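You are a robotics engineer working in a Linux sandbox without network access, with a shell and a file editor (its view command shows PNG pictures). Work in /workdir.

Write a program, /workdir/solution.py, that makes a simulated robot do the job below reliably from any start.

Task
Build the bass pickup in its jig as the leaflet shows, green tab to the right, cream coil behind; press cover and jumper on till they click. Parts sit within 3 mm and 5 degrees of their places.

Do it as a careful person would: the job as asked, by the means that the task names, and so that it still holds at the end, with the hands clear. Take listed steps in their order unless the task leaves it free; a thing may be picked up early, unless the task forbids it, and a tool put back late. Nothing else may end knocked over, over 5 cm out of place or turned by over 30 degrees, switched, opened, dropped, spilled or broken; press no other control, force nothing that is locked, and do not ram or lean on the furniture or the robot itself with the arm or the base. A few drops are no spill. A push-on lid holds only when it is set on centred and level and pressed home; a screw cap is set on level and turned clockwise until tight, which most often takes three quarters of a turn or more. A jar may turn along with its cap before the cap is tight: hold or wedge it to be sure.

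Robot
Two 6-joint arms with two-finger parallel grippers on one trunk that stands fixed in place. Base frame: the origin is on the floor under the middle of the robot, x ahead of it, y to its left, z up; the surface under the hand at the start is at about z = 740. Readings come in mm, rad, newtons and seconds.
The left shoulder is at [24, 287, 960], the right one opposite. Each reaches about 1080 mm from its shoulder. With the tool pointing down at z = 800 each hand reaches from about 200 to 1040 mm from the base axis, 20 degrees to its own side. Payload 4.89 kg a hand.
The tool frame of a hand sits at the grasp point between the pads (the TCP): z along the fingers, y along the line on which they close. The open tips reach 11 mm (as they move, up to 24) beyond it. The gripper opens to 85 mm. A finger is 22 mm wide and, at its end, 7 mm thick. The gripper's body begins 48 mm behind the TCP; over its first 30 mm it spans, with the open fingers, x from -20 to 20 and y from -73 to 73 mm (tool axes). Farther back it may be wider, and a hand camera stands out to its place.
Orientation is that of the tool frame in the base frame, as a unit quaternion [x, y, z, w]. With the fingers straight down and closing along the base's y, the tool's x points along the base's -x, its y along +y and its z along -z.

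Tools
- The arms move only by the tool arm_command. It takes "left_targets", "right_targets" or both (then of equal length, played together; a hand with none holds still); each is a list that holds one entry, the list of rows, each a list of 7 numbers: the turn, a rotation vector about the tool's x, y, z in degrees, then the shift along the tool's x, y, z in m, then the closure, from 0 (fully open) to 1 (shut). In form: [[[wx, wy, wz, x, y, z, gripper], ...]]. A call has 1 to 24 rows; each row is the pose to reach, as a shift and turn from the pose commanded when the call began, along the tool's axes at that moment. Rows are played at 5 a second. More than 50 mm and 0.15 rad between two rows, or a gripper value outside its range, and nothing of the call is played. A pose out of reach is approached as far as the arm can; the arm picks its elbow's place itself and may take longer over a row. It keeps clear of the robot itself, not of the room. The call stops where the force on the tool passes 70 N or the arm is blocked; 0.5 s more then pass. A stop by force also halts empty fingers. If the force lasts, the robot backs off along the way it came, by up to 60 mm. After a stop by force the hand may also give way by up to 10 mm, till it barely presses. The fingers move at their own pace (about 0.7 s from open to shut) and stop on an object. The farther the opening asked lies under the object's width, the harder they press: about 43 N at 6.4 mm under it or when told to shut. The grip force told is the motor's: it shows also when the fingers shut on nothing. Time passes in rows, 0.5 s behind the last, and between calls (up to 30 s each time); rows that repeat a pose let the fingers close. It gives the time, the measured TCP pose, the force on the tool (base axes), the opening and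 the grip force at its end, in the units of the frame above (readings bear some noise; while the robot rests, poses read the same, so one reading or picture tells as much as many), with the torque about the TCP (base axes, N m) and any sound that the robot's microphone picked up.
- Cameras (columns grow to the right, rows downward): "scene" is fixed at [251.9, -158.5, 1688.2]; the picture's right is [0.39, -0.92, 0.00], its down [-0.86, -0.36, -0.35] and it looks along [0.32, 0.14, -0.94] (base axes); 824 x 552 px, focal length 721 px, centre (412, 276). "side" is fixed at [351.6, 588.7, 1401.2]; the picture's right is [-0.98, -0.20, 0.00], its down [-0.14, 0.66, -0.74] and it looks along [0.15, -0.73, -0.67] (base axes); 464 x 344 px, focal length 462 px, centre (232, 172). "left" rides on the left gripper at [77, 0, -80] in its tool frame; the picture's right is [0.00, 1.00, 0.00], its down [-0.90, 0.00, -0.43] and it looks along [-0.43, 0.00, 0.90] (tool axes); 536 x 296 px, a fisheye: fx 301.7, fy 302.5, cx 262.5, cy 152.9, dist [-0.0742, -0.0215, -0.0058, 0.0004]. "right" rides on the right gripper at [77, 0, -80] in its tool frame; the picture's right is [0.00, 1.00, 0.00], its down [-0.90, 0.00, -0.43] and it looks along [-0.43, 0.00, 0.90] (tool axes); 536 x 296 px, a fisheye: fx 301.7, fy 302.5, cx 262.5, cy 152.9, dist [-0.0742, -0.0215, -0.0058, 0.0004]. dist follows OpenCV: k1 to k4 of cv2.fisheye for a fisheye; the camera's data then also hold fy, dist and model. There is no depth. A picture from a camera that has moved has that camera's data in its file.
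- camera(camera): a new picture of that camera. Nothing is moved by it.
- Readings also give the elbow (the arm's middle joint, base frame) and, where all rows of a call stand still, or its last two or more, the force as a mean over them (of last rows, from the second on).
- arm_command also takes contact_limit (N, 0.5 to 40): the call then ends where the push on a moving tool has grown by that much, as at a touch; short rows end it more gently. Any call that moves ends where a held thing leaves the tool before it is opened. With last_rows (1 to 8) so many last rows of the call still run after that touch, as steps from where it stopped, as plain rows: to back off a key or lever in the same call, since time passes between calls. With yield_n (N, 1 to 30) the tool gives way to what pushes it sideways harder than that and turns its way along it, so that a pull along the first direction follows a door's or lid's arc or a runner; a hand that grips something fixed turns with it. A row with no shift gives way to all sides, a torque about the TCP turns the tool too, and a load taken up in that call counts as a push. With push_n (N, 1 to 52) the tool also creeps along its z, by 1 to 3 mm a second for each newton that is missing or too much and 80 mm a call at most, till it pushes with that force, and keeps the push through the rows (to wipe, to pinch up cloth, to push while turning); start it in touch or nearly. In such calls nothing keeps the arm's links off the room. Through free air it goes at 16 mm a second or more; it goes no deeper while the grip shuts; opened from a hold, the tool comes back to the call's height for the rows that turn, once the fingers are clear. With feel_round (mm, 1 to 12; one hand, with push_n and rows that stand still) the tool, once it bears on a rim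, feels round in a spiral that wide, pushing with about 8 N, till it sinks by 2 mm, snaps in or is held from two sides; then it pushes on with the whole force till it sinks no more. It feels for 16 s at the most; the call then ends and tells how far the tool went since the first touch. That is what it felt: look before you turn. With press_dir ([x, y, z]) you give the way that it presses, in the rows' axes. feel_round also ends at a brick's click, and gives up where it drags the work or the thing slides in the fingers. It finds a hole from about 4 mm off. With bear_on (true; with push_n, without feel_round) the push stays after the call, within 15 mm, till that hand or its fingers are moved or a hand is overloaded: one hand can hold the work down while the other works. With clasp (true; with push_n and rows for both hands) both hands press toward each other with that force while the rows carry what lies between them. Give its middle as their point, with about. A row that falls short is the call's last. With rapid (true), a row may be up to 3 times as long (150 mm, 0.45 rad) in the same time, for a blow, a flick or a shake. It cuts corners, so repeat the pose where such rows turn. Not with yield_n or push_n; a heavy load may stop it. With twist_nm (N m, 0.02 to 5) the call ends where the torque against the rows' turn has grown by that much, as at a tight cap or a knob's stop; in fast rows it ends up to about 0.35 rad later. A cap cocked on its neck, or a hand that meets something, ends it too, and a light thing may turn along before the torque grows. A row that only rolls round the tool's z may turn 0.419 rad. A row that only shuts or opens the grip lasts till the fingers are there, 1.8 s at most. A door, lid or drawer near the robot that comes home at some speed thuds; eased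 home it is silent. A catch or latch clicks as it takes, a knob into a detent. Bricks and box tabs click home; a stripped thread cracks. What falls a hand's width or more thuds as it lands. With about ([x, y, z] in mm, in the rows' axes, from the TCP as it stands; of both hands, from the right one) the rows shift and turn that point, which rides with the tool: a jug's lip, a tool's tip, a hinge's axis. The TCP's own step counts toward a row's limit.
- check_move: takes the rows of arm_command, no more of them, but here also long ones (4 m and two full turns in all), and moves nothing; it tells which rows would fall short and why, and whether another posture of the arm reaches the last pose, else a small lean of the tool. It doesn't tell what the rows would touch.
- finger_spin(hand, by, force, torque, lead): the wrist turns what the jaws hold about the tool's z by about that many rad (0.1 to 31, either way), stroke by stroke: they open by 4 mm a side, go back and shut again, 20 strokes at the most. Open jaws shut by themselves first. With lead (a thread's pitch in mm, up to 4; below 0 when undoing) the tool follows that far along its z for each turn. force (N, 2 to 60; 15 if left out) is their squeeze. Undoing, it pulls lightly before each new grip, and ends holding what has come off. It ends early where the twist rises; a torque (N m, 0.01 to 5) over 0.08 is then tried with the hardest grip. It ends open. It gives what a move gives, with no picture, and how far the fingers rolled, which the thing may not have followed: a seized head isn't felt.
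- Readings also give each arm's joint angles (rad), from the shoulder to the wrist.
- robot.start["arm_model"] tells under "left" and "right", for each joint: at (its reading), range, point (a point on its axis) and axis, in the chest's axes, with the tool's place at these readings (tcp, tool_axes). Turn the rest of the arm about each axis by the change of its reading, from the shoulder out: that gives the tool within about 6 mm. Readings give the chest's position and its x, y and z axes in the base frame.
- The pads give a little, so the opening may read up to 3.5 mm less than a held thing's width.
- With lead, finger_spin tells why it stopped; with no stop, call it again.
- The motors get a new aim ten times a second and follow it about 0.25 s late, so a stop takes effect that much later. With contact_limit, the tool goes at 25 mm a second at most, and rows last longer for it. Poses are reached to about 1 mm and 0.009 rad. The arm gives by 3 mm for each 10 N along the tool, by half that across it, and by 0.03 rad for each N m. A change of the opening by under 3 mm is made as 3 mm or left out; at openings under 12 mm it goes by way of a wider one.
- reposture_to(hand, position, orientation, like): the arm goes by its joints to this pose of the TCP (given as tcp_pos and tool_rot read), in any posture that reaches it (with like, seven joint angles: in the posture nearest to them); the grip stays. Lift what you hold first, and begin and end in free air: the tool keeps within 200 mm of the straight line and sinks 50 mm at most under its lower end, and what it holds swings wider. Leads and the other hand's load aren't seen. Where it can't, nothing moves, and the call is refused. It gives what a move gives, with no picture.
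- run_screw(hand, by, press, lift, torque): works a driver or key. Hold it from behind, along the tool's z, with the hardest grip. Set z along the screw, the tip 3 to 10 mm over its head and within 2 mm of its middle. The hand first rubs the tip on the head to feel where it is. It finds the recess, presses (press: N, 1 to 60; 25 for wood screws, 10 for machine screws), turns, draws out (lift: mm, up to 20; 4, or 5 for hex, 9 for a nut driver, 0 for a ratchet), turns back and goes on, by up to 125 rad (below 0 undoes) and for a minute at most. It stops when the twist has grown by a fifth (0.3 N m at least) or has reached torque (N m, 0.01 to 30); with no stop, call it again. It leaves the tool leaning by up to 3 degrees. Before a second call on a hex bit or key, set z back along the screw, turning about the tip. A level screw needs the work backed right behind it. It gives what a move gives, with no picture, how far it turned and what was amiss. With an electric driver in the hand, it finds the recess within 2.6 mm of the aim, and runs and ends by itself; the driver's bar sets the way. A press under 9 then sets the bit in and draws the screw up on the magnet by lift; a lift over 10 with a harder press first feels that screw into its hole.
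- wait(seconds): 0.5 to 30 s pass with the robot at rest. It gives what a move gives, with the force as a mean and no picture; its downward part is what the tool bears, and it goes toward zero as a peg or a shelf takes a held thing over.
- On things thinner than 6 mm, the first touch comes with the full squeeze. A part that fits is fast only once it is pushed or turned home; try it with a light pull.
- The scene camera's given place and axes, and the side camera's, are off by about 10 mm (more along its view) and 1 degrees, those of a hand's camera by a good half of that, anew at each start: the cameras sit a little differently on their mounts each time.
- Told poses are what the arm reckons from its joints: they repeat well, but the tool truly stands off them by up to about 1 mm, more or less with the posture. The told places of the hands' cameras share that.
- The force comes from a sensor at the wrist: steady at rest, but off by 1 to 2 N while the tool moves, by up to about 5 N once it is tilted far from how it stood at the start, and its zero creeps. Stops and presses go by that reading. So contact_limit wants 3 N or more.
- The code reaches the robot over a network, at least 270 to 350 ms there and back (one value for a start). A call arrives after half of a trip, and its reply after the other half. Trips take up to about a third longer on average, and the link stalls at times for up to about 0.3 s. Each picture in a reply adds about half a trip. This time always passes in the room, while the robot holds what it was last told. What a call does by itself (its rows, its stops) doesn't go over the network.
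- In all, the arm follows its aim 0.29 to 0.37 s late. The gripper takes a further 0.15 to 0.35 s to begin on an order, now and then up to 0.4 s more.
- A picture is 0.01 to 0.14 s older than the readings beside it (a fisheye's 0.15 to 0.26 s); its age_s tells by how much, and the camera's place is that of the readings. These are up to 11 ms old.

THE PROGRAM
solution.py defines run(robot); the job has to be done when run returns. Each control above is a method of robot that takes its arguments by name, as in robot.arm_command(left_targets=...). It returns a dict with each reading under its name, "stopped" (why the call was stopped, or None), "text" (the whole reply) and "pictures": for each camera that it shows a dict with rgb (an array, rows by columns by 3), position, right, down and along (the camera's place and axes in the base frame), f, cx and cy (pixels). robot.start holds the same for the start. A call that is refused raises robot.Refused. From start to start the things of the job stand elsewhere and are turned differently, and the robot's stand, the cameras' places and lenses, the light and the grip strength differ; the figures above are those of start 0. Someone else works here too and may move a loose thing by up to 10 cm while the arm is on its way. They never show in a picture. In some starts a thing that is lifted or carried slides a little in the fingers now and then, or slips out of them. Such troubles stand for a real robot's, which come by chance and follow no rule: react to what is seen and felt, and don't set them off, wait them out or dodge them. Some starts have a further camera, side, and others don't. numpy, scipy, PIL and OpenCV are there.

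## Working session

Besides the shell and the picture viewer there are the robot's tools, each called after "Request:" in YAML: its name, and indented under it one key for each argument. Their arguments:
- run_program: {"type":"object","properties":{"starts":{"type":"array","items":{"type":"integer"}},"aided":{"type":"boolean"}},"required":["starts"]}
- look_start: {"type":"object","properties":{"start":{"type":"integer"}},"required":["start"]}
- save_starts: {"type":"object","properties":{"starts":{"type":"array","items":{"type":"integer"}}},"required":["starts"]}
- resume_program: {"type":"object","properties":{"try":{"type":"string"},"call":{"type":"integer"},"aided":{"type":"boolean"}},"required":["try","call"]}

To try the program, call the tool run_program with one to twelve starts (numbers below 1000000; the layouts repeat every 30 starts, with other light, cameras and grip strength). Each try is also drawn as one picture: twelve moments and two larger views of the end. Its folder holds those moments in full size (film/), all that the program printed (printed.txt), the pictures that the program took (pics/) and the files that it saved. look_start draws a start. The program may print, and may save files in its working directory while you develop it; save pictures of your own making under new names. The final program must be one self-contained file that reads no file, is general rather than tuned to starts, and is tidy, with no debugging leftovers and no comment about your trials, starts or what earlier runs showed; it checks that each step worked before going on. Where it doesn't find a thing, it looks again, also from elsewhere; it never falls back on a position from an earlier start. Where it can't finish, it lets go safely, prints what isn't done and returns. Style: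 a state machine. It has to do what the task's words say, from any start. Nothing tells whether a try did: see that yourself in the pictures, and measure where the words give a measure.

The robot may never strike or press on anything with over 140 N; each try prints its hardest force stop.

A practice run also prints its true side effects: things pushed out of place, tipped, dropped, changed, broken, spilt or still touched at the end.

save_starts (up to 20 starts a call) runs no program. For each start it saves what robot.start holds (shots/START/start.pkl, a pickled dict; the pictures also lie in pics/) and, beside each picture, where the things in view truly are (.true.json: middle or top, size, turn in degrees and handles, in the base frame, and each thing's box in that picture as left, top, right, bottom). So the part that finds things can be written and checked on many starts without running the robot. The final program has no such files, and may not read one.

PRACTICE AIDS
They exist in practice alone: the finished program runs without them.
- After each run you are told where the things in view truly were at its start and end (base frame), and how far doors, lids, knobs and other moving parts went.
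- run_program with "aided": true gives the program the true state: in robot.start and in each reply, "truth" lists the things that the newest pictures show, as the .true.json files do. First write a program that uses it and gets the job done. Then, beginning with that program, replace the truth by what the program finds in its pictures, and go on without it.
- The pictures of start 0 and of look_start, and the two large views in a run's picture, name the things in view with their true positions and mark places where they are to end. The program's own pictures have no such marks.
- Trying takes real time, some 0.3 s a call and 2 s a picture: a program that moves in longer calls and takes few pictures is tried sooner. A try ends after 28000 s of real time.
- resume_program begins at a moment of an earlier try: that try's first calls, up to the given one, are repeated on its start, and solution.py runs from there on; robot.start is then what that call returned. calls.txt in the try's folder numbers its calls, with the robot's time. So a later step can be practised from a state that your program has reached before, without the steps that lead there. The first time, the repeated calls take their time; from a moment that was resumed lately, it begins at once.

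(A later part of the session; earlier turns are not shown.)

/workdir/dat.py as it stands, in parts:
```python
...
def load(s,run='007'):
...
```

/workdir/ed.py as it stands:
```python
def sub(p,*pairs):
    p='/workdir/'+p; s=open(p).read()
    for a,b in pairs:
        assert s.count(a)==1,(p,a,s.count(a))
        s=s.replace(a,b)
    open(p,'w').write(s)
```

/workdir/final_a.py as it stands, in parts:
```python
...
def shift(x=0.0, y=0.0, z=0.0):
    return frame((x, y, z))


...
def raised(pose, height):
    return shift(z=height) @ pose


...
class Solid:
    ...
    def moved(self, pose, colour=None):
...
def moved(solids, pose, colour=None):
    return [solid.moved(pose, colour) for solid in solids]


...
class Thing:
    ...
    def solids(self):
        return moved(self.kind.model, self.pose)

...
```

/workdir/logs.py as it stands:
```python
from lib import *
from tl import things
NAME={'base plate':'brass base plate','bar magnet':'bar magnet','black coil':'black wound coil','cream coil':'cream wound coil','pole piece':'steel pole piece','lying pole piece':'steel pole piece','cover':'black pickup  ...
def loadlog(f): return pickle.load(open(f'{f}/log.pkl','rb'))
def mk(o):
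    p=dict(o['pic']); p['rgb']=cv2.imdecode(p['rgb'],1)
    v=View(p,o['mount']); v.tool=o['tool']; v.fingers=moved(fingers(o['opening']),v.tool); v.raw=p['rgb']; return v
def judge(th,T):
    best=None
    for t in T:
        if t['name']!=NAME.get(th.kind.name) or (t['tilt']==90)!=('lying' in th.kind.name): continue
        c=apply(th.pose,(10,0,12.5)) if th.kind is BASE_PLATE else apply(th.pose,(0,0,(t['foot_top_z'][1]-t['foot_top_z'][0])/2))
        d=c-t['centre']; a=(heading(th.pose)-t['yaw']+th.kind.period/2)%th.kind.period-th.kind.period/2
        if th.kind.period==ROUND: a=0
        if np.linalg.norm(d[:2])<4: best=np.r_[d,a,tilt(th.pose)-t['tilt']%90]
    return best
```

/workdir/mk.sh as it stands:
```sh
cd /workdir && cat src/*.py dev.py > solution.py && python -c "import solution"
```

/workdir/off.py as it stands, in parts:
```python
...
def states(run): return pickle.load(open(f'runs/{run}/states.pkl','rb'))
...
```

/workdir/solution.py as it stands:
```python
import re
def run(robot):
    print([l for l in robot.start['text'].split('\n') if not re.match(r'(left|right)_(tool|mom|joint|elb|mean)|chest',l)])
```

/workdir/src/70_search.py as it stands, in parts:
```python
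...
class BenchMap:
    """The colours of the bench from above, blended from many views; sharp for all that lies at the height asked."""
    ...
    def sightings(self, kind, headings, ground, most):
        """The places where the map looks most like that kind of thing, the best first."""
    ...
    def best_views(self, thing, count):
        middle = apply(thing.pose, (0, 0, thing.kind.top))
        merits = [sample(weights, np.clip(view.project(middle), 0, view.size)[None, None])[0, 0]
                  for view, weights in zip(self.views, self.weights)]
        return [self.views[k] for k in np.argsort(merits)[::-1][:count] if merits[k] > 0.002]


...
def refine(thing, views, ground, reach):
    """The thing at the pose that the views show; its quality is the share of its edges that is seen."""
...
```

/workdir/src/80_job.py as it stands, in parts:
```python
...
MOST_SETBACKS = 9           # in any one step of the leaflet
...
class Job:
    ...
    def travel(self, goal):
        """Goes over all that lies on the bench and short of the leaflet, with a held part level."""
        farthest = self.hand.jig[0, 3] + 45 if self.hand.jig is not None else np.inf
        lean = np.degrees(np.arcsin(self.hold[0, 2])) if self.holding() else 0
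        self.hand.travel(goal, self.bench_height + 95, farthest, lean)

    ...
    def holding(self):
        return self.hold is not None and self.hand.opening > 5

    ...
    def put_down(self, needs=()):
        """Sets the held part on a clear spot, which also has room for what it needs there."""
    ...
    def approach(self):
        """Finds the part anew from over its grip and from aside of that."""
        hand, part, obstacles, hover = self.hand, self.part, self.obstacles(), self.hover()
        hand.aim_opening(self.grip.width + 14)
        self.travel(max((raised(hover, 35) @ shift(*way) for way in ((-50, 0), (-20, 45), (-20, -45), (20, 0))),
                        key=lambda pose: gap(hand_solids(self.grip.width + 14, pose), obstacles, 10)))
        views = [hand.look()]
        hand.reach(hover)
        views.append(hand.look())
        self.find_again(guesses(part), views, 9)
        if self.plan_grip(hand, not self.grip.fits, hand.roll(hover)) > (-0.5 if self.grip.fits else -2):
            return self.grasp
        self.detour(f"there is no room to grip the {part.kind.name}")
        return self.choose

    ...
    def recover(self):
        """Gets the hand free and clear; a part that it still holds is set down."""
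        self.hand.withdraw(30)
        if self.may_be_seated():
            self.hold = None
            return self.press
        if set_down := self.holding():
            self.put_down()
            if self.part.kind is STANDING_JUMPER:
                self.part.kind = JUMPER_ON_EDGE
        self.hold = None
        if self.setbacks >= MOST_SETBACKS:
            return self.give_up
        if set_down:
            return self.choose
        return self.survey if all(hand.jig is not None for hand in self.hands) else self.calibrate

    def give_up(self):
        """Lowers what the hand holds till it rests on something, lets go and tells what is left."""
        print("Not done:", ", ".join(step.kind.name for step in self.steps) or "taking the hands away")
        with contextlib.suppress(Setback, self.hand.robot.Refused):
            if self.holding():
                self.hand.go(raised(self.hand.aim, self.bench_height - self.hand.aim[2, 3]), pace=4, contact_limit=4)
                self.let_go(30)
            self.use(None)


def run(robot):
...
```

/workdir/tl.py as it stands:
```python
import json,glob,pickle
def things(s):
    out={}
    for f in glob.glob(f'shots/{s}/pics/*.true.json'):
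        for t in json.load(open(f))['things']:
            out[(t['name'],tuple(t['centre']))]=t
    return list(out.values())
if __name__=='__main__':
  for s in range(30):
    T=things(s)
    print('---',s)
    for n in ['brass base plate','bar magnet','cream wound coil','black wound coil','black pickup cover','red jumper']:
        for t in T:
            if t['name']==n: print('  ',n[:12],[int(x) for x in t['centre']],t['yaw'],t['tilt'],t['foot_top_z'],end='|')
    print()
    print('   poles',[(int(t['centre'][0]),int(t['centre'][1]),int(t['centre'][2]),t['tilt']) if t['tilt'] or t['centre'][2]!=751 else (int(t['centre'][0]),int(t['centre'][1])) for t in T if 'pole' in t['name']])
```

```bash
cd /workdir && python - <<'EOF'
from ed import sub
sub('src/80_job.py',
('''        self.travel(max((raised(hover, 35) @ shift(*way) for way in ((-50, 0), (-20, 45), (-20, -45), (20, 0))),
''','''        ways = ((-50, 35), (-50, -35), (-20, 45), (-20, -45), (-50, 0), (20, 0))
        self.travel(max((raised(hover, 35) @ shift(*way) for way in ways),
'''),
('''        if set_down := self.holding():
            self.put_down()
            if self.part.kind is STANDING_JUMPER:
                self.part.kind = JUMPER_ON_EDGE
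        self.hold = None
        if self.setbacks >= MOST_SETBACKS:
            return self.give_up
        if set_down:
            return self.choose
''','''        if self.holding():
            self.put_down()
        self.hold = self.home = None
        if self.setbacks >= MOST_SETBACKS:
            return self.give_up
'''))
EOF
grep -n -B3 -A12 "^def guesses" src/80_job.py; awk 'length>120' src/*.py | wc -l; time python t12.py runs/033_start* runs/036_start1008 runs/029_start{77,87,84,63}
```

```text
33-            for kind in (JUMPER_ON_SIDE, JUMPER_ON_EDGE) for degrees in (0, 90)]
34-
35-
36:def guesses(part):
37-    """The ways in which a part may rest that a first sighting can't tell apart."""
38-    if part.kind in (JUMPER_ON_SIDE, JUMPER_ON_EDGE):
39-        return jumper_guesses(part.pose, part.askew)
40-    offsets = ALONG_A_BAR if part.kind.ready() is BAR_MAGNET else [0]
41-    return [Thing(part.kind, part.pose @ shift(offset), askew=part.askew) for offset in offsets]
42-
43-
44-# ---------------------------------------------------------------- the job
45-
46-SPARE_OPENING = 7.0
47-MOST_SETBACKS = 9           # in any one step of the leaflet
48-NEIGHBOURS_SPACE = box((-600, -345), (-300, 300), (-15, 84), HIDDEN)
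0
033_start162 fx3 n=14 low bar magne 0.34 |
033_start164 fx3 n=14 low bar magne 0.40 |
033_start165 fx3 n=13 low black coi 0.43 | bar magne 0.28[-190 -104 -3]
033_start90 fx3 n=14 low bar magne 0.35 |
033_start91 fx3 n=14 low bar magne 0.31 |
033_start92 fx3 n=14 low bar magne 0.32 |
033_start94 fx3 n=14 low bar magne 0.22 |
033_start95 fx3 n=14 low bar magne 0.40 |
033_start96 fx3 n=14 low bar magne 0.37 |
033_start97 fx3 n=14 low bar magne 0.36 |
033_start98 fx3 n=14 low bar magne 0.36 |
033_start99 fx3 n=14 low bar magne 0.33 |
036_start1008 fx3 n=14 low bar magne 0.35 |
029_start77 fx3 n=14 low bar magne 0.33 |
029_start87 fx3 n=14 low bar magne 0.37 |
029_start84 fx3 n=14 low bar magne 0.38 |
029_start63 fx3 n=14 low bar magne 0.36 |
real	3m32.537s
user	6m39.059s
sys	0m3.862s
```

```bash
cd /workdir && cat > t44.py <<'EOF'
from logs import *
from multiprocessing import Pool
def one(f):
    s=int(f.split('start')[1])
    L=loadlog(f)
    S=[o for o in L if 'survey' in o['tags']][:12]
    if len(S)<12: return ''
    V=[mk(o) for o in S]; J=S[-1]['jig']
    K={k.name:k for k in (STANDING_LEAFLET,POLE_RACK,PARTS_TRAY)}
    F=[Thing(K[n],p,q) for n,p,q in [x for x in pickle.load(open(f+'/states.pkl','rb')) if x['fixtures']][0]['fixtures']]
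    hidden=[x for t in F if t.kind is STANDING_LEAFLET for x in t.solids()]+moved(JIG,J)
    G=moved(BENCH+BOARD,J)+[x for t in F if t.kind is not STANDING_LEAFLET for x in t.solids()]
    B=BenchMap(V,J,hidden); t=[t for t in things(s%30) if t['name']=='bar magnet'][0]
    out=[]
    for k,g in enumerate(B.sightings(BAR_MAGNET,np.arange(0,180,7.5),G,7)):
        d=(g.pose[:3,3]-t['centre'])@rot('z',t['yaw'])
        if abs(d[1])<6 and abs(d[0])<40:
            r=refine(g,B.best_views(g,4),G,6); e=(r.pose[:3,3]-t['centre'])@rot('z',t['yaw'])
            out.append(f'#{k} {g.quality:.2f}x{r.quality:.2f} dx{e[0]:.0f}')
    return f"{s}: "+','.join(out)
if __name__=='__main__':
    cv2.setNumThreads(1)
    with Pool(2) as p: print(' | '.join(r for r in p.imap(one,sys.argv[1:]) if r))
EOF
time python t44.py runs/0{18,19,29,33,36}_start*
```

```text
10: #0 0.60x0.69 dx1,#2 0.41x0.44 dx-20,#3 0.40x0.45 dx21 | 13: #0 0.51x0.57 dx1,#5 0.34x0.36 dx22,#6 0.33x0.31 dx-31 | 14: #0 0.58x0.64 dx-0,#2 0.40x0.40 dx22,#4 0.38x0.36 dx-28 | 15: #0 0.65x0.51 dx-3,#2 0.45x0.36 dx22,#4 0.44x0.33 dx-29 | 18: #0 0.56x0.66 dx0,#5 0.37x0.38 dx-29,#6 0.36x0.41 dx25 | 20: #0 0.50x0.68 dx-1,#5 0.38x0.37 dx-24,#6 0.33x0.38 dx26 | 21: #0 0.60x0.62 dx-0,#3 0.40x0.41 dx21,#5 0.38x0.39 dx-21 | 22: #0 0.52x0.59 dx0,#5 0.39x0.38 dx21,#6 0.34x0.34 dx-29 | 4: #0 0.62x0.60 dx-1,#3 0.41x0.36 dx25,#6 0.40x0.36 dx-27 | 5: #0 0.60x0.71 dx0,#3 0.42x0.40 dx-21,#4 0.40x0.44 dx22 | 7: #0 0.51x0.50 dx-0,#5 0.36x0.30 dx21 | 9: #0 0.52x0.54 dx0,#4 0.37x0.34 dx-22 | 30: #0 0.64x0.60 dx-1,#2 0.43x0.37 dx-26,#4 0.41x0.36 dx26 | 31: #0 0.54x0.54 dx-1,#3 0.36x0.35 dx21,#4 0.36x0.35 dx-22 | 32: #0 0.63x0.64 dx-0,#3 0.41x0.41 dx22,#5 0.41x0.40 dx-22 | 33: #0 0.47x0.47 dx-1,#6 0.30x0.26 dx-27 | 36: #0 0.57x0.51 dx-3,#3 0.42x0.38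 dx22,#6 0.38x0.36 dx-21 | 42: #0 0.61x0.53 dx-4,#3 0.43x0.37 dx22,#5 0.39x0.32 dx-31 | 53: #0 0.65x0.69 dx0,#3 0.45x0.45 dx22,#5 0.42x0.43 dx-28 | 55: #0 0.61x0.60 dx-1,#3 0.43x0.36 dx-26,#5 0.39x0.39 dx25 | 57: #0 0.63x0.61 dx0,#3 0.42x0.38 dx22,#4 0.41x0.39 dx-21 | 58: #0 0.54x0.63 dx0,#5 0.36x0.38 dx-23,#6 0.34x0.39 dx27 | 59: #0 0.50x0.59 dx-0,#6 0.33x0.40 dx-17 | 63: #0 0.63x0.57 dx0,#2 0.42x0.32 dx27,#3 0.41x0.32 dx-26 | 70: #0 0.58x0.67 dx0,#3 0.41x0.44 dx-23,#6 0.38x0.45 dx20 | 71: #0 0.61x0.67 dx-1,#3 0.43x0.43 dx-24,#4 0.39x0.41 dx27 | 73: #0 0.63x0.63 dx0,#3 0.41x0.40 dx22,#4 0.41x0.40 dx-21 | 76: #0 0.61x0.61 dx-3,#4 0.42x0.43 dx21,#5 0.39x0.39 dx-28 | 77: #0 0.54x0.61 dx-0,#3 0.37x0.35 dx-28,#4 0.35x0.35 dx25 | 79: #0 0.61x0.59 dx0,#3 0.40x0.33 dx-23,#4 0.39x0.36 dx26 | 80: #0 0.55x0.69 dx1,#3 0.39x0.45 dx-20,#5 0.37x0.39 dx29 | 84: #0 0.60x0.63 dx1,#2 0.43x0.41 dx24,#4 0.42x0.37 dx-28 | 85: #0 0.48x0.45 dx0,#6 0.33x0.23 dx-25 | 86: #0 0.57x0.55 dx-0,#4 0.36x0.34 dx25,#5 0.36x0.36 dx-23 | 87: #0 0.63x0.59 dx1,#3 0.44x0.36 dx22,#4 0.40x0.33 dx-28 | 162: #0 0.58x0.57 dx0,#3 0.40x0.35 dx22,#5 0.38x0.35 dx-21 | 164: #0 0.59x0.68 dx-0,#3 0.40x0.42 dx22,#4 0.40x0.39 dx-28 | 165: #0 0.60x0.47 dx-4,#2 0.42x0.30 dx-27,#3 0.42x0.38 dx22 | 90: #0 0.58x0.60 dx0,#3 0.40x0.37 dx-24,#6 0.37x0.34 dx27 | 91: #0 0.50x0.63 dx-1,#4 0.33x0.39 dx20,#5 0.33x0.39 dx-22 | 92: #0 0.54x0.59 dx0,#4 0.38x0.36 dx22,#5 0.35x0.33 dx-29 | 94: #1 0.44x0.50 dx-0 | 95: #0 0.60x0.67 dx0,#3 0.41x0.37 dx-21,#4 0.39x0.42 dx22 | 96: #0 0.59x0.63 dx0,#4 0.40x0.39 dx-22,#6 0.39x0.41 dx21 | 97: #0 0.57x0.63 dx1,#4 0.40x0.39 dx21,#5 0.39x0.38 dx-22 | 98: #0 0.58x0.62 dx-1,#5 0.39x0.39 dx24,#6 0.38x0.37 dx-27 | 99: #0 0.55x0.59 dx-0,#4 0.39x0.37 dx-24,#5 0.38x0.34 dx26 | 1008: #0 0.57x0.62 dx1,#5 0.38x0.38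 dx-25,#6 0.35x0.36 dx26
real	1m6.659s
user	2m6.175s
sys	0m1.984s
```

```bash
cd /workdir && sh mk.sh && python -c "import ast;ast.parse(open('solution.py').read())" && cp -r src src_bak_040
```

```text
(no output)
```

Request:
run_program:
  starts: [1008,1005,1004,165,172,173,174,175,176,177,178,179]
  aided: true

```text
start 1008: the program ran to its end; ended at 849 s after 415 calls; force stops 0; side effects: none; picture: runs/040_start1008/film.png
truly, at the start (base frame, mm): brass base plate middle [591.0, 311.0, 763.0], turned 92.0 degrees; bar magnet middle [537.0, 300.0, 753.0], turned -91.0 degrees; cream wound coil middle [687.0, -90.0, 746.0], turned -86.0 degrees; black wound coil middle [601.0, -92.0, 746.0], turned -112.0 degrees; steel pole piece middle [549.0, 2.0, 751.0], turned 173.0 degrees; steel pole piece middle [451.0, 26.0, 751.0], turned 37.0 degrees; steel pole piece middle [426.0, 348.0, 751.0], turned -158.0 degrees; steel pole piece middle [619.0, -24.0, 751.0], turned -170.0 degrees; steel pole piece middle [562.0, 44.0, 751.0], turned 148.0 degrees; steel pole piece middle [514.0, 110.0, 751.0], turned 31.0 degrees; steel pole piece middle [425.0, 201.0, 751.0], turned 100.0 degrees; steel pole piece middle [514.0, 185.0, 751.0], turned -177.0 degrees; black pickup cover middle [690.0, 306.0, 750.0], turned -91.0 degrees; red jumper middle [558.0, 150.0, 746.0], turned -155.0 degrees; white polish bottle middle [499.0, 473.0, 788.0], turned -90.0 degrees; brass slide middle [437.0, 467.0, 769.0], turned -90.0 degrees
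truly, at the end (base frame, mm): brass base plate middle [635.0, 100.0, 766.0], turned -90.0 degrees; bar magnet middle [635.0, 110.0, 759.0], turned 90.0 degrees; cream wound coil middle [646.0, 109.0, 768.0], turned -90.0 degrees; black wound coil middle [625.0, 110.0, 768.0], turned -90.0 degrees; steel pole piece middle [646.0, 138.0, 768.0], turned -147.0 degrees; steel pole piece middle [646.0, 100.0, 768.0], turned 60.0 degrees; steel pole piece middle [625.0, 100.0, 768.0], turned 178.0 degrees; steel pole piece middle [624.0, 138.0, 768.0], turned 153.0 degrees; steel pole piece middle [646.0, 119.0, 768.0], turned -180.0 degrees; steel pole piece middle [625.0, 81.0, 768.0], turned 49.0 degrees; steel pole piece middle [625.0, 119.0, 768.0], turned 123.0 degrees; steel pole piece middle [646.0, 81.0, 768.0], turned -153.0 degrees; black pickup cover middle [635.0, 110.0, 767.0], turned -90.0 degrees; red jumper middle [635.0, 50.0, 765.0], turned -92.0 degrees; brass slide middle [437.0, 467.0, 769.0], turned -90.0 degrees; amber oil bottle middle [301.0, 467.0, 779.0], turned -90.0 degrees
Setback: the black coil is not between the fingers
The pickup is built.

start 1005: the program ran to its end; ended at 748 s after 376 calls; force stops 0; side effects: none; picture: runs/040_start1005/film.png
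truly, at the start (base frame, mm): brass base plate middle [557.0, 188.0, 763.0], turned -90.0 degrees; bar magnet middle [481.0, 196.0, 753.0], turned -88.0 degrees; cream wound coil middle [646.0, -158.0, 746.0], turned -76.0 degrees; black wound coil middle [541.0, -194.0, 746.0], turned 58.0 degrees; steel pole piece middle [478.0, 97.0, 751.0], turned -154.0 degrees; steel pole piece middle [464.0, -60.0, 751.0], turned 156.0 degrees; steel pole piece middle [449.0, 56.0, 751.0], turned -17.0 degrees; steel pole piece middle [602.0, 279.0, 751.0], turned -19.0 degrees; steel pole piece middle [640.0, -48.0, 751.0], turned -156.0 degrees; steel pole piece middle [382.0, 60.0, 751.0], turned -87.0 degrees; steel pole piece middle [475.0, -268.0, 751.0], turned -71.0 degrees; steel pole piece middle [490.0, -110.0, 751.0], turned -172.0 degrees; black pickup cover middle [634.0, 186.0, 750.0], turned -102.0 degrees; red jumper middle [481.0, -168.0, 746.0], turned 39.0 degrees; black paste jar middle [561.0, 373.0, 761.0], turned -90.0 degrees; blue wax stick middle [507.0, 367.0, 771.0], turned -90.0 degrees
truly, at the end (base frame, mm): brass base plate middle [585.0, 0.0, 766.0], turned -90.0 degrees; bar magnet middle [585.0, 10.0, 759.0], turned -90.0 degrees; cream wound coil middle [596.0, 9.0, 768.0], turned -90.0 degrees; black wound coil middle [575.0, 9.0, 768.0], turned 90.0 degrees; steel pole piece middle [596.0, 19.0, 768.0], turned -118.0 degrees; steel pole piece middle [575.0, -19.0, 768.0], turned 118.0 degrees; steel pole piece middle [596.0, -19.0, 768.0], turned 8.0 degrees; steel pole piece middle [596.0, 0.0, 768.0], turned -25.0 degrees; steel pole piece middle [575.0, 0.0, 768.0], turned -57.0 degrees; steel pole piece middle [596.0,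 38.0, 768.0], turned -67.0 degrees; steel pole piece middle [574.0, 38.0, 768.0], turned -64.0 degrees; steel pole piece middle [574.0, 19.0, 768.0], turned 0.0 degrees; black pickup cover middle [585.0, 10.0, 767.0], turned -90.0 degrees; red jumper middle [585.0, -50.0, 765.0], turned -90.0 degrees; brass bush middle [411.0, -520.0, 757.0], turned -90.0 degrees; brass bush middle [411.0, -470.0, 757.0], turned -90.0 degrees
The pickup is built.

start 1004: the program ran to its end; ended at 946 s after 473 calls; force stops 0; side effects: none; picture: runs/040_start1004/film.png
truly, at the start (base frame, mm): brass base plate middle [557.0, 188.0, 763.0], turned -90.0 degrees; bar magnet middle [489.0, 196.0, 753.0], turned -92.0 degrees; cream wound coil middle [625.0, -160.0, 746.0], turned -98.0 degrees; black wound coil middle [515.0, -176.0, 746.0], turned -124.0 degrees; steel pole piece middle [501.0, -82.0, 751.0], turned -167.0 degrees; steel pole piece middle [486.0, 53.0, 751.0], turned 104.0 degrees; steel pole piece middle [373.0, -37.0, 751.0], turned 15.0 degrees; steel pole piece middle [473.0, -97.0, 751.0], turned 66.0 degrees; steel pole piece middle [398.0, 269.0, 751.0], turned -22.0 degrees; steel pole piece middle [706.0, -225.0, 751.0], turned -168.0 degrees; steel pole piece middle [371.0, 183.0, 751.0], turned 45.0 degrees; steel pole piece middle [509.0, -41.0, 751.0], turned -81.0 degrees; black pickup cover middle [647.0, 177.0, 750.0], turned 76.0 degrees; red jumper middle [579.0, -155.0, 746.0], turned 64.0 degrees; tuner plate middle [623.0, -342.0, 746.0], turned -85.0 degrees; blue wax stick middle [507.0, 367.0, 771.0], turned -90.0 degrees
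truly, at the end (base frame, mm): brass base plate middle [585.0, 0.0, 766.0], turned -90.0 degrees; bar magnet middle [585.0, 10.0, 759.0], turned -90.0 degrees; cream wound coil middle [596.0, 9.0, 768.0], turned -90.0 degrees; black wound coil middle [574.0, 10.0, 768.0], turned -90.0 degrees; steel pole piece middle [575.0, 0.0, 768.0], turned 160.0 degrees; steel pole piece middle [596.0, 0.0, 768.0], turned 133.0 degrees; steel pole piece middle [574.0, 19.0, 768.0], turned 164.0 degrees; steel pole piece middle [575.0, 38.0, 768.0], turned 90.0 degrees; steel pole piece middle [597.0, -19.0, 768.0], turned -31.0 degrees; steel pole piece middle [596.0, 38.0, 768.0], turned -141.0 degrees; steel pole piece middle [596.0, 19.0, 768.0], turned 61.0 degrees; steel pole piece middle [575.0, -19.0, 768.0], turned -119.0 degrees; black pickup cover middle [585.0, 10.0, 767.0], turned 90.0 degrees; red jumper middle [585.0, -50.0, 765.0], turned -90.0 degrees; brass bush middle [411.0, -520.0, 757.0], turned -90.0 degrees; brass bush middle [411.0, -470.0, 757.0], turned -90.0 degrees
Setback: the left hand did not get where it was sent (stopped in row 8 (left hand): the held thing left the to
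Setback: the cover has slid in the fingers
The pickup is built.

start 165: the program ran to its end; ended at 819 s after 379 calls; force stops 0; side effects: none; picture: runs/040_start165/film.png
truly, at the start (base frame, mm): brass base plate middle [557.0, 188.0, 763.0], turned -90.0 degrees; bar magnet middle [481.0, 196.0, 753.0], turned -88.0 degrees; cream wound coil middle [646.0, -158.0, 746.0], turned -76.0 degrees; black wound coil middle [541.0, -194.0, 746.0], turned 58.0 degrees; steel pole piece middle [478.0, 97.0, 751.0], turned -154.0 degrees; steel pole piece middle [464.0, -60.0, 751.0], turned 156.0 degrees; steel pole piece middle [449.0, 56.0, 751.0], turned -17.0 degrees; steel pole piece middle [602.0, 279.0, 751.0], turned -19.0 degrees; steel pole piece middle [640.0, -48.0, 751.0], turned -156.0 degrees; steel pole piece middle [382.0, 60.0, 751.0], turned -87.0 degrees; steel pole piece middle [475.0, -268.0, 751.0], turned -71.0 degrees; steel pole piece middle [490.0, -110.0, 751.0], turned -172.0 degrees; black pickup cover middle [634.0, 186.0, 750.0], turned -102.0 degrees; red jumper middle [481.0, -168.0, 746.0], turned 39.0 degrees; blue wax stick middle [507.0, 367.0, 771.0], turned -90.0 degrees; black paste jar middle [561.0, 373.0, 761.0], turned -90.0 degrees
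truly, at the end (base frame, mm): brass base plate middle [585.0, 0.0, 766.0], turned -90.0 degrees; bar magnet middle [585.0, 10.0, 759.0], turned -90.0 degrees; cream wound coil middle [596.0, 9.0, 768.0], turned -90.0 degrees; black wound coil middle [575.0, 9.0, 768.0], turned 90.0 degrees; steel pole piece middle [596.0, 19.0, 768.0], turned -118.0 degrees; steel pole piece middle [574.0, 0.0, 768.0], turned 119.0 degrees; steel pole piece middle [596.0, 38.0, 768.0], turned 67.0 degrees; steel pole piece middle [596.0, 0.0, 768.0], turned -29.0 degrees; steel pole piece middle [596.0, -19.0, 768.0], turned 180.0 degrees; steel pole piece middle [575.0, -19.0, 768.0], turned -91.0 degrees; steel pole piece middle [575.0, 38.0, 768.0], turned -65.0 degrees; steel pole piece middle [575.0, 19.0, 768.0], turned -179.0 degrees; black pickup cover middle [585.0, 10.0, 767.0], turned -90.0 degrees; red jumper middle [585.0, -50.0, 765.0], turned 90.0 degrees; brass bush middle [411.0, -520.0, 757.0], turned -90.0 degrees; brass bush middle [411.0, -470.0, 757.0], turned -90.0 degrees
The pickup is built.

start 172: the program ran to its end; ended at 988 s after 461 calls; force stops 0; side effects: none; picture: runs/040_start172/film.png
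truly, at the start (base frame, mm): brass base plate middle [607.0, 138.0, 763.0], turned -90.0 degrees; bar magnet middle [543.0, 146.0, 753.0], turned -80.0 degrees; cream wound coil middle [687.0, -252.0, 746.0], turned -75.0 degrees; black wound coil middle [608.0, -232.0, 746.0], turned -106.0 degrees; steel pole piece middle [513.0, 56.0, 751.0], turned -74.0 degrees; steel pole piece middle [527.0, -25.0, 751.0], turned 86.0 degrees; steel pole piece middle [559.0, -32.0, 751.0], turned 173.0 degrees; steel pole piece middle [536.0, 1.0, 751.0], turned -74.0 degrees; steel pole piece middle [622.0, -149.0, 751.0], turned -99.0 degrees; steel pole piece middle [545.0, -228.0, 751.0], turned -86.0 degrees; steel pole piece middle [542.0, -92.0, 751.0], turned -85.0 degrees; steel pole piece middle [419.0, -76.0, 751.0], turned 121.0 degrees; black pickup cover middle [694.0, 174.0, 750.0], turned -90.0 degrees; red jumper middle [574.0, -306.0, 746.0], turned 109.0 degrees; white polish bottle middle [499.0, 323.0, 788.0], turned -90.0 degrees; blue wax stick middle [557.0, 317.0, 771.0], turned -90.0 degrees
truly, at the end (base frame, mm): brass base plate middle [635.0, -50.0, 766.0], turned -90.0 degrees; bar magnet middle [635.0, -40.0, 759.0], turned -89.0 degrees; cream wound coil middle [646.0, -40.0, 768.0], turned 91.0 degrees; black wound coil middle [624.0, -40.0, 768.0], turned -89.0 degrees; steel pole piece middle [646.0, -69.0, 768.0], turned -40.0 degrees; steel pole piece middle [624.0, -30.0, 768.0], turned -117.0 degrees; steel pole piece middle [624.0, -11.0, 768.0], turned -25.0 degrees; steel pole piece middle [646.0, -50.0, 768.0], turned -57.0 degrees; steel pole piece middle [646.0, -31.0, 768.0], turned -122.0 degrees; steel pole piece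 middle [624.0, -68.0, 768.0], turned -89.0 degrees; steel pole piece middle [624.0, -49.0, 768.0], turned -85.0 degrees; steel pole piece middle [646.0, -12.0, 768.0], turned 91.0 degrees; black pickup cover middle [635.0, -40.0, 767.0], turned -89.0 degrees; red jumper middle [636.0, -100.0, 765.0], turned 90.0 degrees; walnut care case middle [447.0, 474.0, 764.0], turned -90.0 degrees; brass bush middle [461.0, -520.0, 757.0], turned -90.0 degrees
Setback: the fingers met something on their way to the black coil
Setback: the pole piece has slid in the fingers
The pickup is built.

start 173: the program ran to its end; ended at 794 s after 385 calls; force stops 0; side effects: none; picture: runs/040_start173/film.png
truly, at the start (base frame, mm): brass base plate middle [593.0, 171.0, 763.0], turned 87.0 degrees; bar magnet middle [541.0, 146.0, 753.0], turned -90.0 degrees; cream wound coil middle [695.0, -229.0, 746.0], turned -95.0 degrees; black wound coil middle [595.0, -216.0, 746.0], turned -114.0 degrees; steel pole piece middle [473.0, 212.0, 751.0], turned 140.0 degrees; steel pole piece middle [543.0, -97.0, 751.0], turned -156.0 degrees; steel pole piece middle [715.0, -75.0, 751.0], turned 155.0 degrees; steel pole piece middle [512.0, -174.0, 751.0], turned -34.0 degrees; steel pole piece middle [537.0, 70.0, 751.0], turned 67.0 degrees; steel pole piece middle [498.0, 61.0, 751.0], turned -20.0 degrees; steel pole piece middle [521.0, -304.0, 751.0], turned -139.0 degrees; steel pole piece middle [558.0, -8.0, 751.0], turned -137.0 degrees; black pickup cover middle [689.0, 172.0, 750.0], turned 98.0 degrees; red jumper middle [684.0, 87.0, 746.0], turned 177.0 degrees; tuner plate middle [673.0, -391.0, 746.0], turned -85.0 degrees; tuner plate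 middle [561.0, -388.0, 746.0], turned -94.0 degrees
truly, at the end (base frame, mm): brass base plate middle [635.0, -50.0, 766.0], turned -90.0 degrees; bar magnet middle [635.0, -40.0, 759.0], turned -90.0 degrees; cream wound coil middle [647.0, -40.0, 768.0], turned -90.0 degrees; black wound coil middle [624.0, -40.0, 768.0], turned -90.0 degrees; steel pole piece middle [647.0, -31.0, 768.0], turned 148.0 degrees; steel pole piece middle [624.0, -50.0, 768.0], turned 180.0 degrees; steel pole piece middle [624.0, -68.0, 768.0], turned 148.0 degrees; steel pole piece middle [624.0, -12.0, 768.0], turned -55.0 degrees; steel pole piece middle [647.0, -50.0, 768.0], turned 87.0 degrees; steel pole piece middle [647.0, -69.0, 768.0], turned 62.0 degrees; steel pole piece middle [624.0, -31.0, 768.0], turned 35.0 degrees; steel pole piece middle [647.0, -12.0, 768.0], turned -169.0 degrees; black pickup cover middle [635.0, -40.0, 767.0], turned 90.0 degrees; red jumper middle [635.0, -100.0, 765.0], turned 89.0 degrees; walnut care case middle [447.0, 474.0, 764.0], turned -90.0 degrees; brass bush middle [461.0, -520.0, 757.0], turned -90.0 degrees
The pickup is built.

start 174: the program ran to its end; ended at 915 s after 424 calls; force stops 0; side effects: none; picture: runs/040_start174/film.png
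truly, at the start (base frame, mm): brass base plate middle [610.0, 190.0, 763.0], turned -93.0 degrees; bar magnet middle [549.0, 197.0, 753.0], turned -102.0 degrees; cream wound coil middle [669.0, -173.0, 746.0], turned -89.0 degrees; black wound coil middle [548.0, -181.0, 746.0], turned -90.0 degrees; steel pole piece middle [545.0, 112.0, 751.0], turned -60.0 degrees; steel pole piece middle [528.0, -70.0, 751.0], turned 72.0 degrees; steel pole piece middle [565.0, 10.0, 745.0], turned 93.0 degrees; steel pole piece middle [643.0, 274.0, 751.0], turned 55.0 degrees; steel pole piece middle [505.0, 183.0, 745.0], turned 110.0 degrees; steel pole piece middle [460.0, 257.0, 751.0], turned -174.0 degrees; steel pole piece middle [602.0, -131.0, 751.0], turned 136.0 degrees; steel pole piece middle [718.0, -70.0, 751.0], turned 54.0 degrees; black pickup cover middle [698.0, 231.0, 750.0], turned 88.0 degrees; red jumper middle [548.0, 41.0, 746.0], turned -23.0 degrees; blue wax stick middle [557.0, 367.0, 771.0], turned -90.0 degrees; black paste jar middle [611.0, 373.0, 761.0], turned -90.0 degrees
truly, at the end (base frame, mm): brass base plate middle [635.0, 0.0, 766.0], turned -90.0 degrees; bar magnet middle [635.0, 10.0, 759.0], turned -90.0 degrees; cream wound coil middle [646.0, 9.0, 768.0], turned 90.0 degrees; black wound coil middle [624.0, 9.0, 768.0], turned -90.0 degrees; steel pole piece middle [646.0, 19.0, 768.0], turned 135.0 degrees; steel pole piece middle [624.0, 19.0, 768.0], turned 37.0 degrees; steel pole piece middle [646.0, -19.0, 768.0], turned -150.0 degrees; steel pole piece middle [646.0, 38.0, 768.0], turned 64.0 degrees; steel pole piece middle [646.0, 0.0, 768.0], turned -179.0 degrees; steel pole piece middle [624.0, -19.0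, 768.0], turned 178.0 degrees; steel pole piece middle [624.0, 38.0, 768.0], turned 119.0 degrees; steel pole piece middle [624.0, 0.0, 768.0], turned 27.0 degrees; black pickup cover middle [635.0, 10.0, 767.0], turned 90.0 degrees; red jumper middle [635.0, -50.0, 765.0], turned -90.0 degrees; walnut care case middle [447.0, 524.0, 764.0], turned -90.0 degrees; brass bush middle [461.0, -520.0, 757.0], turned -90.0 degrees
The pickup is built.

start 175: the program ran to its end; ended at 913 s after 440 calls; force stops 0; side effects: none; picture: runs/040_start175/film.png
truly, at the start (base frame, mm): brass base plate middle [494.0, 148.0, 760.0], turned -87.0 degrees; bar magnet middle [589.0, 142.0, 753.0], turned -88.0 degrees; cream wound coil middle [704.0, -226.0, 746.0], turned -106.0 degrees; black wound coil middle [589.0, -200.0, 746.0], turned 110.0 degrees; steel pole piece middle [708.0, 54.0, 751.0], turned 22.0 degrees; steel pole piece middle [592.0, 66.0, 751.0], turned 176.0 degrees; steel pole piece middle [627.0, 161.0, 755.0], turned -167.0 degrees; steel pole piece middle [722.0, -109.0, 751.0], turned 22.0 degrees; steel pole piece middle [468.0, -274.0, 751.0], turned -58.0 degrees; steel pole piece middle [726.0, 81.0, 751.0], turned 114.0 degrees; steel pole piece middle [630.0, -129.0, 751.0], turned 160.0 degrees; steel pole piece middle [505.0, -142.0, 751.0], turned -115.0 degrees; black pickup cover middle [698.0, 158.0, 750.0], turned -99.0 degrees; red jumper middle [709.0, -65.0, 746.0], turned -96.0 degrees; blue wax stick middle [557.0, 317.0, 771.0], turned -90.0 degrees; black paste jar middle [611.0, 323.0, 761.0], turned -90.0 degrees
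truly, at the end (base frame, mm): brass base plate middle [635.0, -50.0, 766.0], turned -90.0 degrees; bar magnet middle [635.0, -40.0, 759.0], turned -90.0 degrees; cream wound coil middle [646.0, -40.0, 768.0], turned -90.0 degrees; black wound coil middle [625.0, -41.0, 768.0], turned 90.0 degrees; steel pole piece middle [646.0, -12.0, 768.0], turned 27.0 degrees; steel pole piece middle [625.0, -69.0, 768.0], turned -178.0 degrees; steel pole piece middle [646.0, -31.0, 768.0], turned 31.0 degrees; steel pole piece middle [625.0, -50.0, 768.0], turned -1.0 degrees; steel pole piece middle [625.0, -31.0, 768.0], turned -60.0 degrees; steel pole piece middle [646.0, -68.0, 768.0], turned 120.0 degrees; steel pole piece middle [646.0, -50.0, 768.0], turned 156.0 degrees; steel pole piece middle [624.0, -12.0, 768.0], turned 59.0 degrees; black pickup cover middle [635.0, -40.0, 767.0], turned -90.0 degrees; red jumper middle [635.0, -100.0, 765.0], turned 90.0 degrees; walnut care case middle [447.0, 474.0, 764.0], turned -90.0 degrees; brass bush middle [461.0, -520.0, 757.0], turned -90.0 degrees
Setback: the left hand did not get where it was sent (stopped in row 5 (left hand): the held thing left the to
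The pickup is built.

start 176: the program ran to its end; ended at 944 s after 443 calls; force stops 0; side effects: none; picture: runs/040_start176/film.png
truly, at the start (base frame, mm): brass base plate middle [498.0, -83.0, 752.0], turned 127.0 degrees; bar magnet middle [485.0, 192.0, 753.0], turned -90.0 degrees; cream wound coil middle [627.0, -144.0, 746.0], turned 104.0 degrees; black wound coil middle [545.0, -215.0, 746.0], turned -89.0 degrees; steel pole piece middle [373.0, 109.0, 751.0], turned 123.0 degrees; steel pole piece middle [468.0, 105.0, 751.0], turned 4.0 degrees; steel pole piece middle [580.0, 135.0, 751.0], turned -80.0 degrees; steel pole piece middle [386.0, -117.0, 745.0], turned -88.0 degrees; steel pole piece middle [490.0, 46.0, 751.0], turned 143.0 degrees; steel pole piece middle [505.0, 118.0, 751.0], turned -162.0 degrees; steel pole piece middle [626.0, 134.0, 751.0], turned 93.0 degrees; steel pole piece middle [501.0, -195.0, 751.0], turned 94.0 degrees; black pickup cover middle [637.0, 225.0, 750.0], turned 101.0 degrees; red jumper middle [449.0, 0.0, 746.0], turned -94.0 degrees; blue wax stick middle [507.0, 367.0, 771.0], turned -90.0 degrees; black paste jar middle [561.0, 373.0, 761.0], turned -90.0 degrees
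truly, at the end (base frame, mm): brass base plate middle [585.0, 0.0, 766.0], turned -90.0 degrees; bar magnet middle [586.0, 10.0, 759.0], turned -90.0 degrees; cream wound coil middle [596.0, 10.0, 768.0], turned 90.0 degrees; black wound coil middle [574.0, 10.0, 768.0], turned -90.0 degrees; steel pole piece middle [574.0, -19.0, 768.0], turned 149.0 degrees; steel pole piece middle [574.0, 19.0, 768.0], turned 28.0 degrees; steel pole piece middle [596.0, 0.0, 768.0], turned -57.0 degrees; steel pole piece middle [596.0, -19.0, 768.0], turned -150.0 degrees; steel pole piece middle [597.0, 19.0, 768.0], turned -177.0 degrees; steel pole piece middle [574.0, 0.0, 768.0], turned 28.0 degrees; steel pole piece middle [597.0, 38.0, 768.0], turned 115.0 degrees; steel pole piece middle [574.0, 38.0, 768.0], turned 87.0 degrees; black pickup cover middle [585.0, 10.0, 767.0], turned 90.0 degrees; red jumper middle [585.0, -50.0, 765.0], turned -90.0 degrees; brass bush middle [411.0, -520.0, 757.0], turned -90.0 degrees; brass bush middle [411.0, -470.0, 757.0], turned -90.0 degrees
Setback: the lying jumper is not at its place
The pickup is built.

start 177: the program ran to its end; ended at 1007 s after 480 calls; force stops 0; side effects: none; picture: runs/040_start177/film.png
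truly, at the start (base frame, mm): brass base plate middle [552.0, 194.0, 763.0], turned -89.0 degrees; bar magnet middle [491.0, 196.0, 753.0], turned -90.0 degrees; cream wound coil middle [664.0, -189.0, 746.0], turned -81.0 degrees; black wound coil middle [596.0, -152.0, 746.0], turned -88.0 degrees; steel pole piece middle [570.0, -96.0, 745.0], turned 4.0 degrees; steel pole piece middle [659.0, -112.0, 751.0], turned -62.0 degrees; steel pole piece middle [475.0, -45.0, 751.0], turned -54.0 degrees; steel pole piece middle [506.0, -155.0, 751.0], turned 162.0 degrees; steel pole piece middle [352.0, -103.0, 751.0], turned -154.0 degrees; steel pole piece middle [518.0, -94.0, 751.0], turned 140.0 degrees; steel pole piece middle [379.0, -74.0, 751.0], turned 37.0 degrees; steel pole piece middle [554.0, -120.0, 751.0], turned -61.0 degrees; black pickup cover middle [640.0, 201.0, 750.0], turned -94.0 degrees; red jumper middle [440.0, -214.0, 746.0], turned -63.0 degrees; blue wax stick middle [507.0, 367.0, 771.0], turned -90.0 degrees; white polish bottle middle [449.0, 373.0, 788.0], turned -90.0 degrees
truly, at the end (base frame, mm): brass base plate middle [585.0, 0.0, 766.0], turned -90.0 degrees; bar magnet middle [586.0, 10.0, 759.0], turned 90.0 degrees; cream wound coil middle [596.0, 11.0, 768.0], turned -90.0 degrees; black wound coil middle [575.0, 10.0, 768.0], turned -90.0 degrees; steel pole piece middle [596.0, -18.0, 768.0], turned 60.0 degrees; steel pole piece middle [596.0, 39.0, 768.0], turned -82.0 degrees; steel pole piece middle [575.0, 19.0, 768.0], turned -90.0 degrees; steel pole piece middle [575.0, 0.0, 768.0], turned 151.0 degrees; steel pole piece middle [597.0, 1.0, 768.0], turned -150.0 degrees; steel pole piece middle [597.0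, 20.0, 768.0], turned -60.0 degrees; steel pole piece middle [575.0, 39.0, 768.0], turned -9.0 degrees; steel pole piece middle [575.0, -19.0, 768.0], turned -47.0 degrees; black pickup cover middle [585.0, 10.0, 767.0], turned -90.0 degrees; red jumper middle [585.0, -50.0, 765.0], turned 90.0 degrees; brass bush middle [411.0, -520.0, 757.0], turned -90.0 degrees; brass bush middle [411.0, -470.0, 757.0], turned -90.0 degrees
Setback: the pole piece has slid in the fingers
Setback: the lying jumper is not between the fingers
The pickup is built.

start 178: the program ran to its end; ended at 829 s after 388 calls; force stops 0; side effects: none; picture: runs/040_start178/film.png
truly, at the start (base frame, mm): brass base plate middle [528.0, -71.0, 752.0], turned 92.0 degrees; bar magnet middle [536.0, 144.0, 753.0], turned -88.0 degrees; cream wound coil middle [709.0, -264.0, 746.0], turned -92.0 degrees; black wound coil middle [610.0, -224.0, 746.0], turned -87.0 degrees; steel pole piece middle [425.0, -78.0, 751.0], turned -171.0 degrees; steel pole piece middle [556.0, 26.0, 751.0], turned 122.0 degrees; steel pole piece middle [584.0, -15.0, 751.0], turned -37.0 degrees; steel pole piece middle [648.0, -214.0, 751.0], turned -107.0 degrees; steel pole piece middle [482.0, -231.0, 751.0], turned 64.0 degrees; steel pole piece middle [638.0, 191.0, 755.0], turned -169.0 degrees; steel pole piece middle [424.0, 162.0, 751.0], turned 123.0 degrees; steel pole piece middle [555.0, -288.0, 751.0], turned -26.0 degrees; black pickup cover middle [695.0, 141.0, 750.0], turned -83.0 degrees; red jumper middle [711.0, 34.0, 746.0], turned 66.0 degrees; black paste jar middle [611.0, 323.0, 761.0], turned -90.0 degrees; blue wax stick middle [557.0, 317.0, 771.0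], turned -90.0 degrees
truly, at the end (base frame, mm): brass base plate middle [635.0, -50.0, 766.0], turned -90.0 degrees; bar magnet middle [635.0, -40.0, 759.0], turned -90.0 degrees; cream wound coil middle [646.0, -40.0, 768.0], turned -90.0 degrees; black wound coil middle [624.0, -41.0, 768.0], turned -90.0 degrees; steel pole piece middle [646.0, -12.0, 768.0], turned 149.0 degrees; steel pole piece middle [646.0, -50.0, 768.0], turned 150.0 degrees; steel pole piece middle [624.0, -31.0, 768.0], turned -57.0 degrees; steel pole piece middle [624.0, -69.0, 768.0], turned -110.0 degrees; steel pole piece middle [624.0, -12.0, 768.0], turned 59.0 degrees; steel pole piece middle [646.0, -69.0, 768.0], turned -149.0 degrees; steel pole piece middle [646.0, -31.0, 768.0], turned 143.0 degrees; steel pole piece middle [624.0, -50.0, 768.0], turned -31.0 degrees; black pickup cover middle [635.0, -40.0, 767.0], turned -90.0 degrees; red jumper middle [635.0, -100.0, 765.0], turned 91.0 degrees; brass bush middle [461.0, -520.0, 757.0], turned -90.0 degrees; walnut care case middle [447.0, 474.0, 764.0], turned -90.0 degrees
The pickup is built.

start 179: the program ran to its end; ended at 844 s after 385 calls; force stops 0; side effects: none; picture: runs/040_start179/film.png
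truly, at the start (base frame, mm): brass base plate middle [555.0, 348.0, 760.0], turned 91.0 degrees; bar magnet middle [486.0, 295.0, 753.0], turned -97.0 degrees; cream wound coil middle [623.0, -110.0, 746.0], turned -98.0 degrees; black wound coil middle [472.0, -65.0, 746.0], turned -121.0 degrees; steel pole piece middle [569.0, 222.0, 751.0], turned -131.0 degrees; steel pole piece middle [553.0, -78.0, 751.0], turned 104.0 degrees; steel pole piece middle [486.0, 89.0, 751.0], turned -144.0 degrees; steel pole piece middle [447.0, 76.0, 751.0], turned 107.0 degrees; steel pole piece middle [391.0, 182.0, 751.0], turned 87.0 degrees; steel pole piece middle [504.0, -164.0, 751.0], turned -154.0 degrees; steel pole piece middle [664.0, 106.0, 751.0], turned -161.0 degrees; steel pole piece middle [443.0, 196.0, 751.0], turned 155.0 degrees; black pickup cover middle [644.0, 272.0, 750.0], turned -91.0 degrees; red jumper middle [553.0, -3.0, 746.0], turned 129.0 degrees; tuner plate middle [511.0, -238.0, 746.0], turned -94.0 degrees; tuner plate middle [623.0, -242.0, 746.0], turned -85.0 degrees
truly, at the end (base frame, mm): brass base plate middle [585.0, 100.0, 766.0], turned -90.0 degrees; bar magnet middle [585.0, 110.0, 759.0], turned -90.0 degrees; cream wound coil middle [596.0, 109.0, 768.0], turned -90.0 degrees; black wound coil middle [574.0, 110.0, 768.0], turned -90.0 degrees; steel pole piece middle [596.0, 119.0, 768.0], turned -121.0 degrees; steel pole piece middle [574.0, 119.0, 768.0], turned 90.0 degrees; steel pole piece middle [574.0, 100.0, 768.0], turned 58.0 degrees; steel pole piece middle [574.0, 81.0, 768.0], turned 142.0 degrees; steel pole piece middle [596.0, 138.0, 768.0], turned 92.0 degrees; steel pole piece middle [574.0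, 138.0, 768.0], turned 179.0 degrees; steel pole piece middle [596.0, 100.0, 768.0], turned -150.0 degrees; steel pole piece middle [596.0, 81.0, 768.0], turned -172.0 degrees; black pickup cover middle [585.0, 110.0, 767.0], turned -90.0 degrees; red jumper middle [585.0, 50.0, 765.0], turned 90.0 degrees; white polish bottle middle [449.0, 473.0, 788.0], turned -90.0 degrees; brass slide middle [387.0, 467.0, 769.0], turned -90.0 degrees
The pickup is built.
```

```bash
cd /workdir && cat src/*.py > solution.py && python -c "
import ast;s=open('solution.py').read();ast.parse(s);print(len(s.splitlines()), max(len(l) for l in s.splitlines()))" && grep -n "open(\|pickle\|truth\|imwrite" solution.py | head; cp solution.py final_b.py
```

```text
1482 120
```

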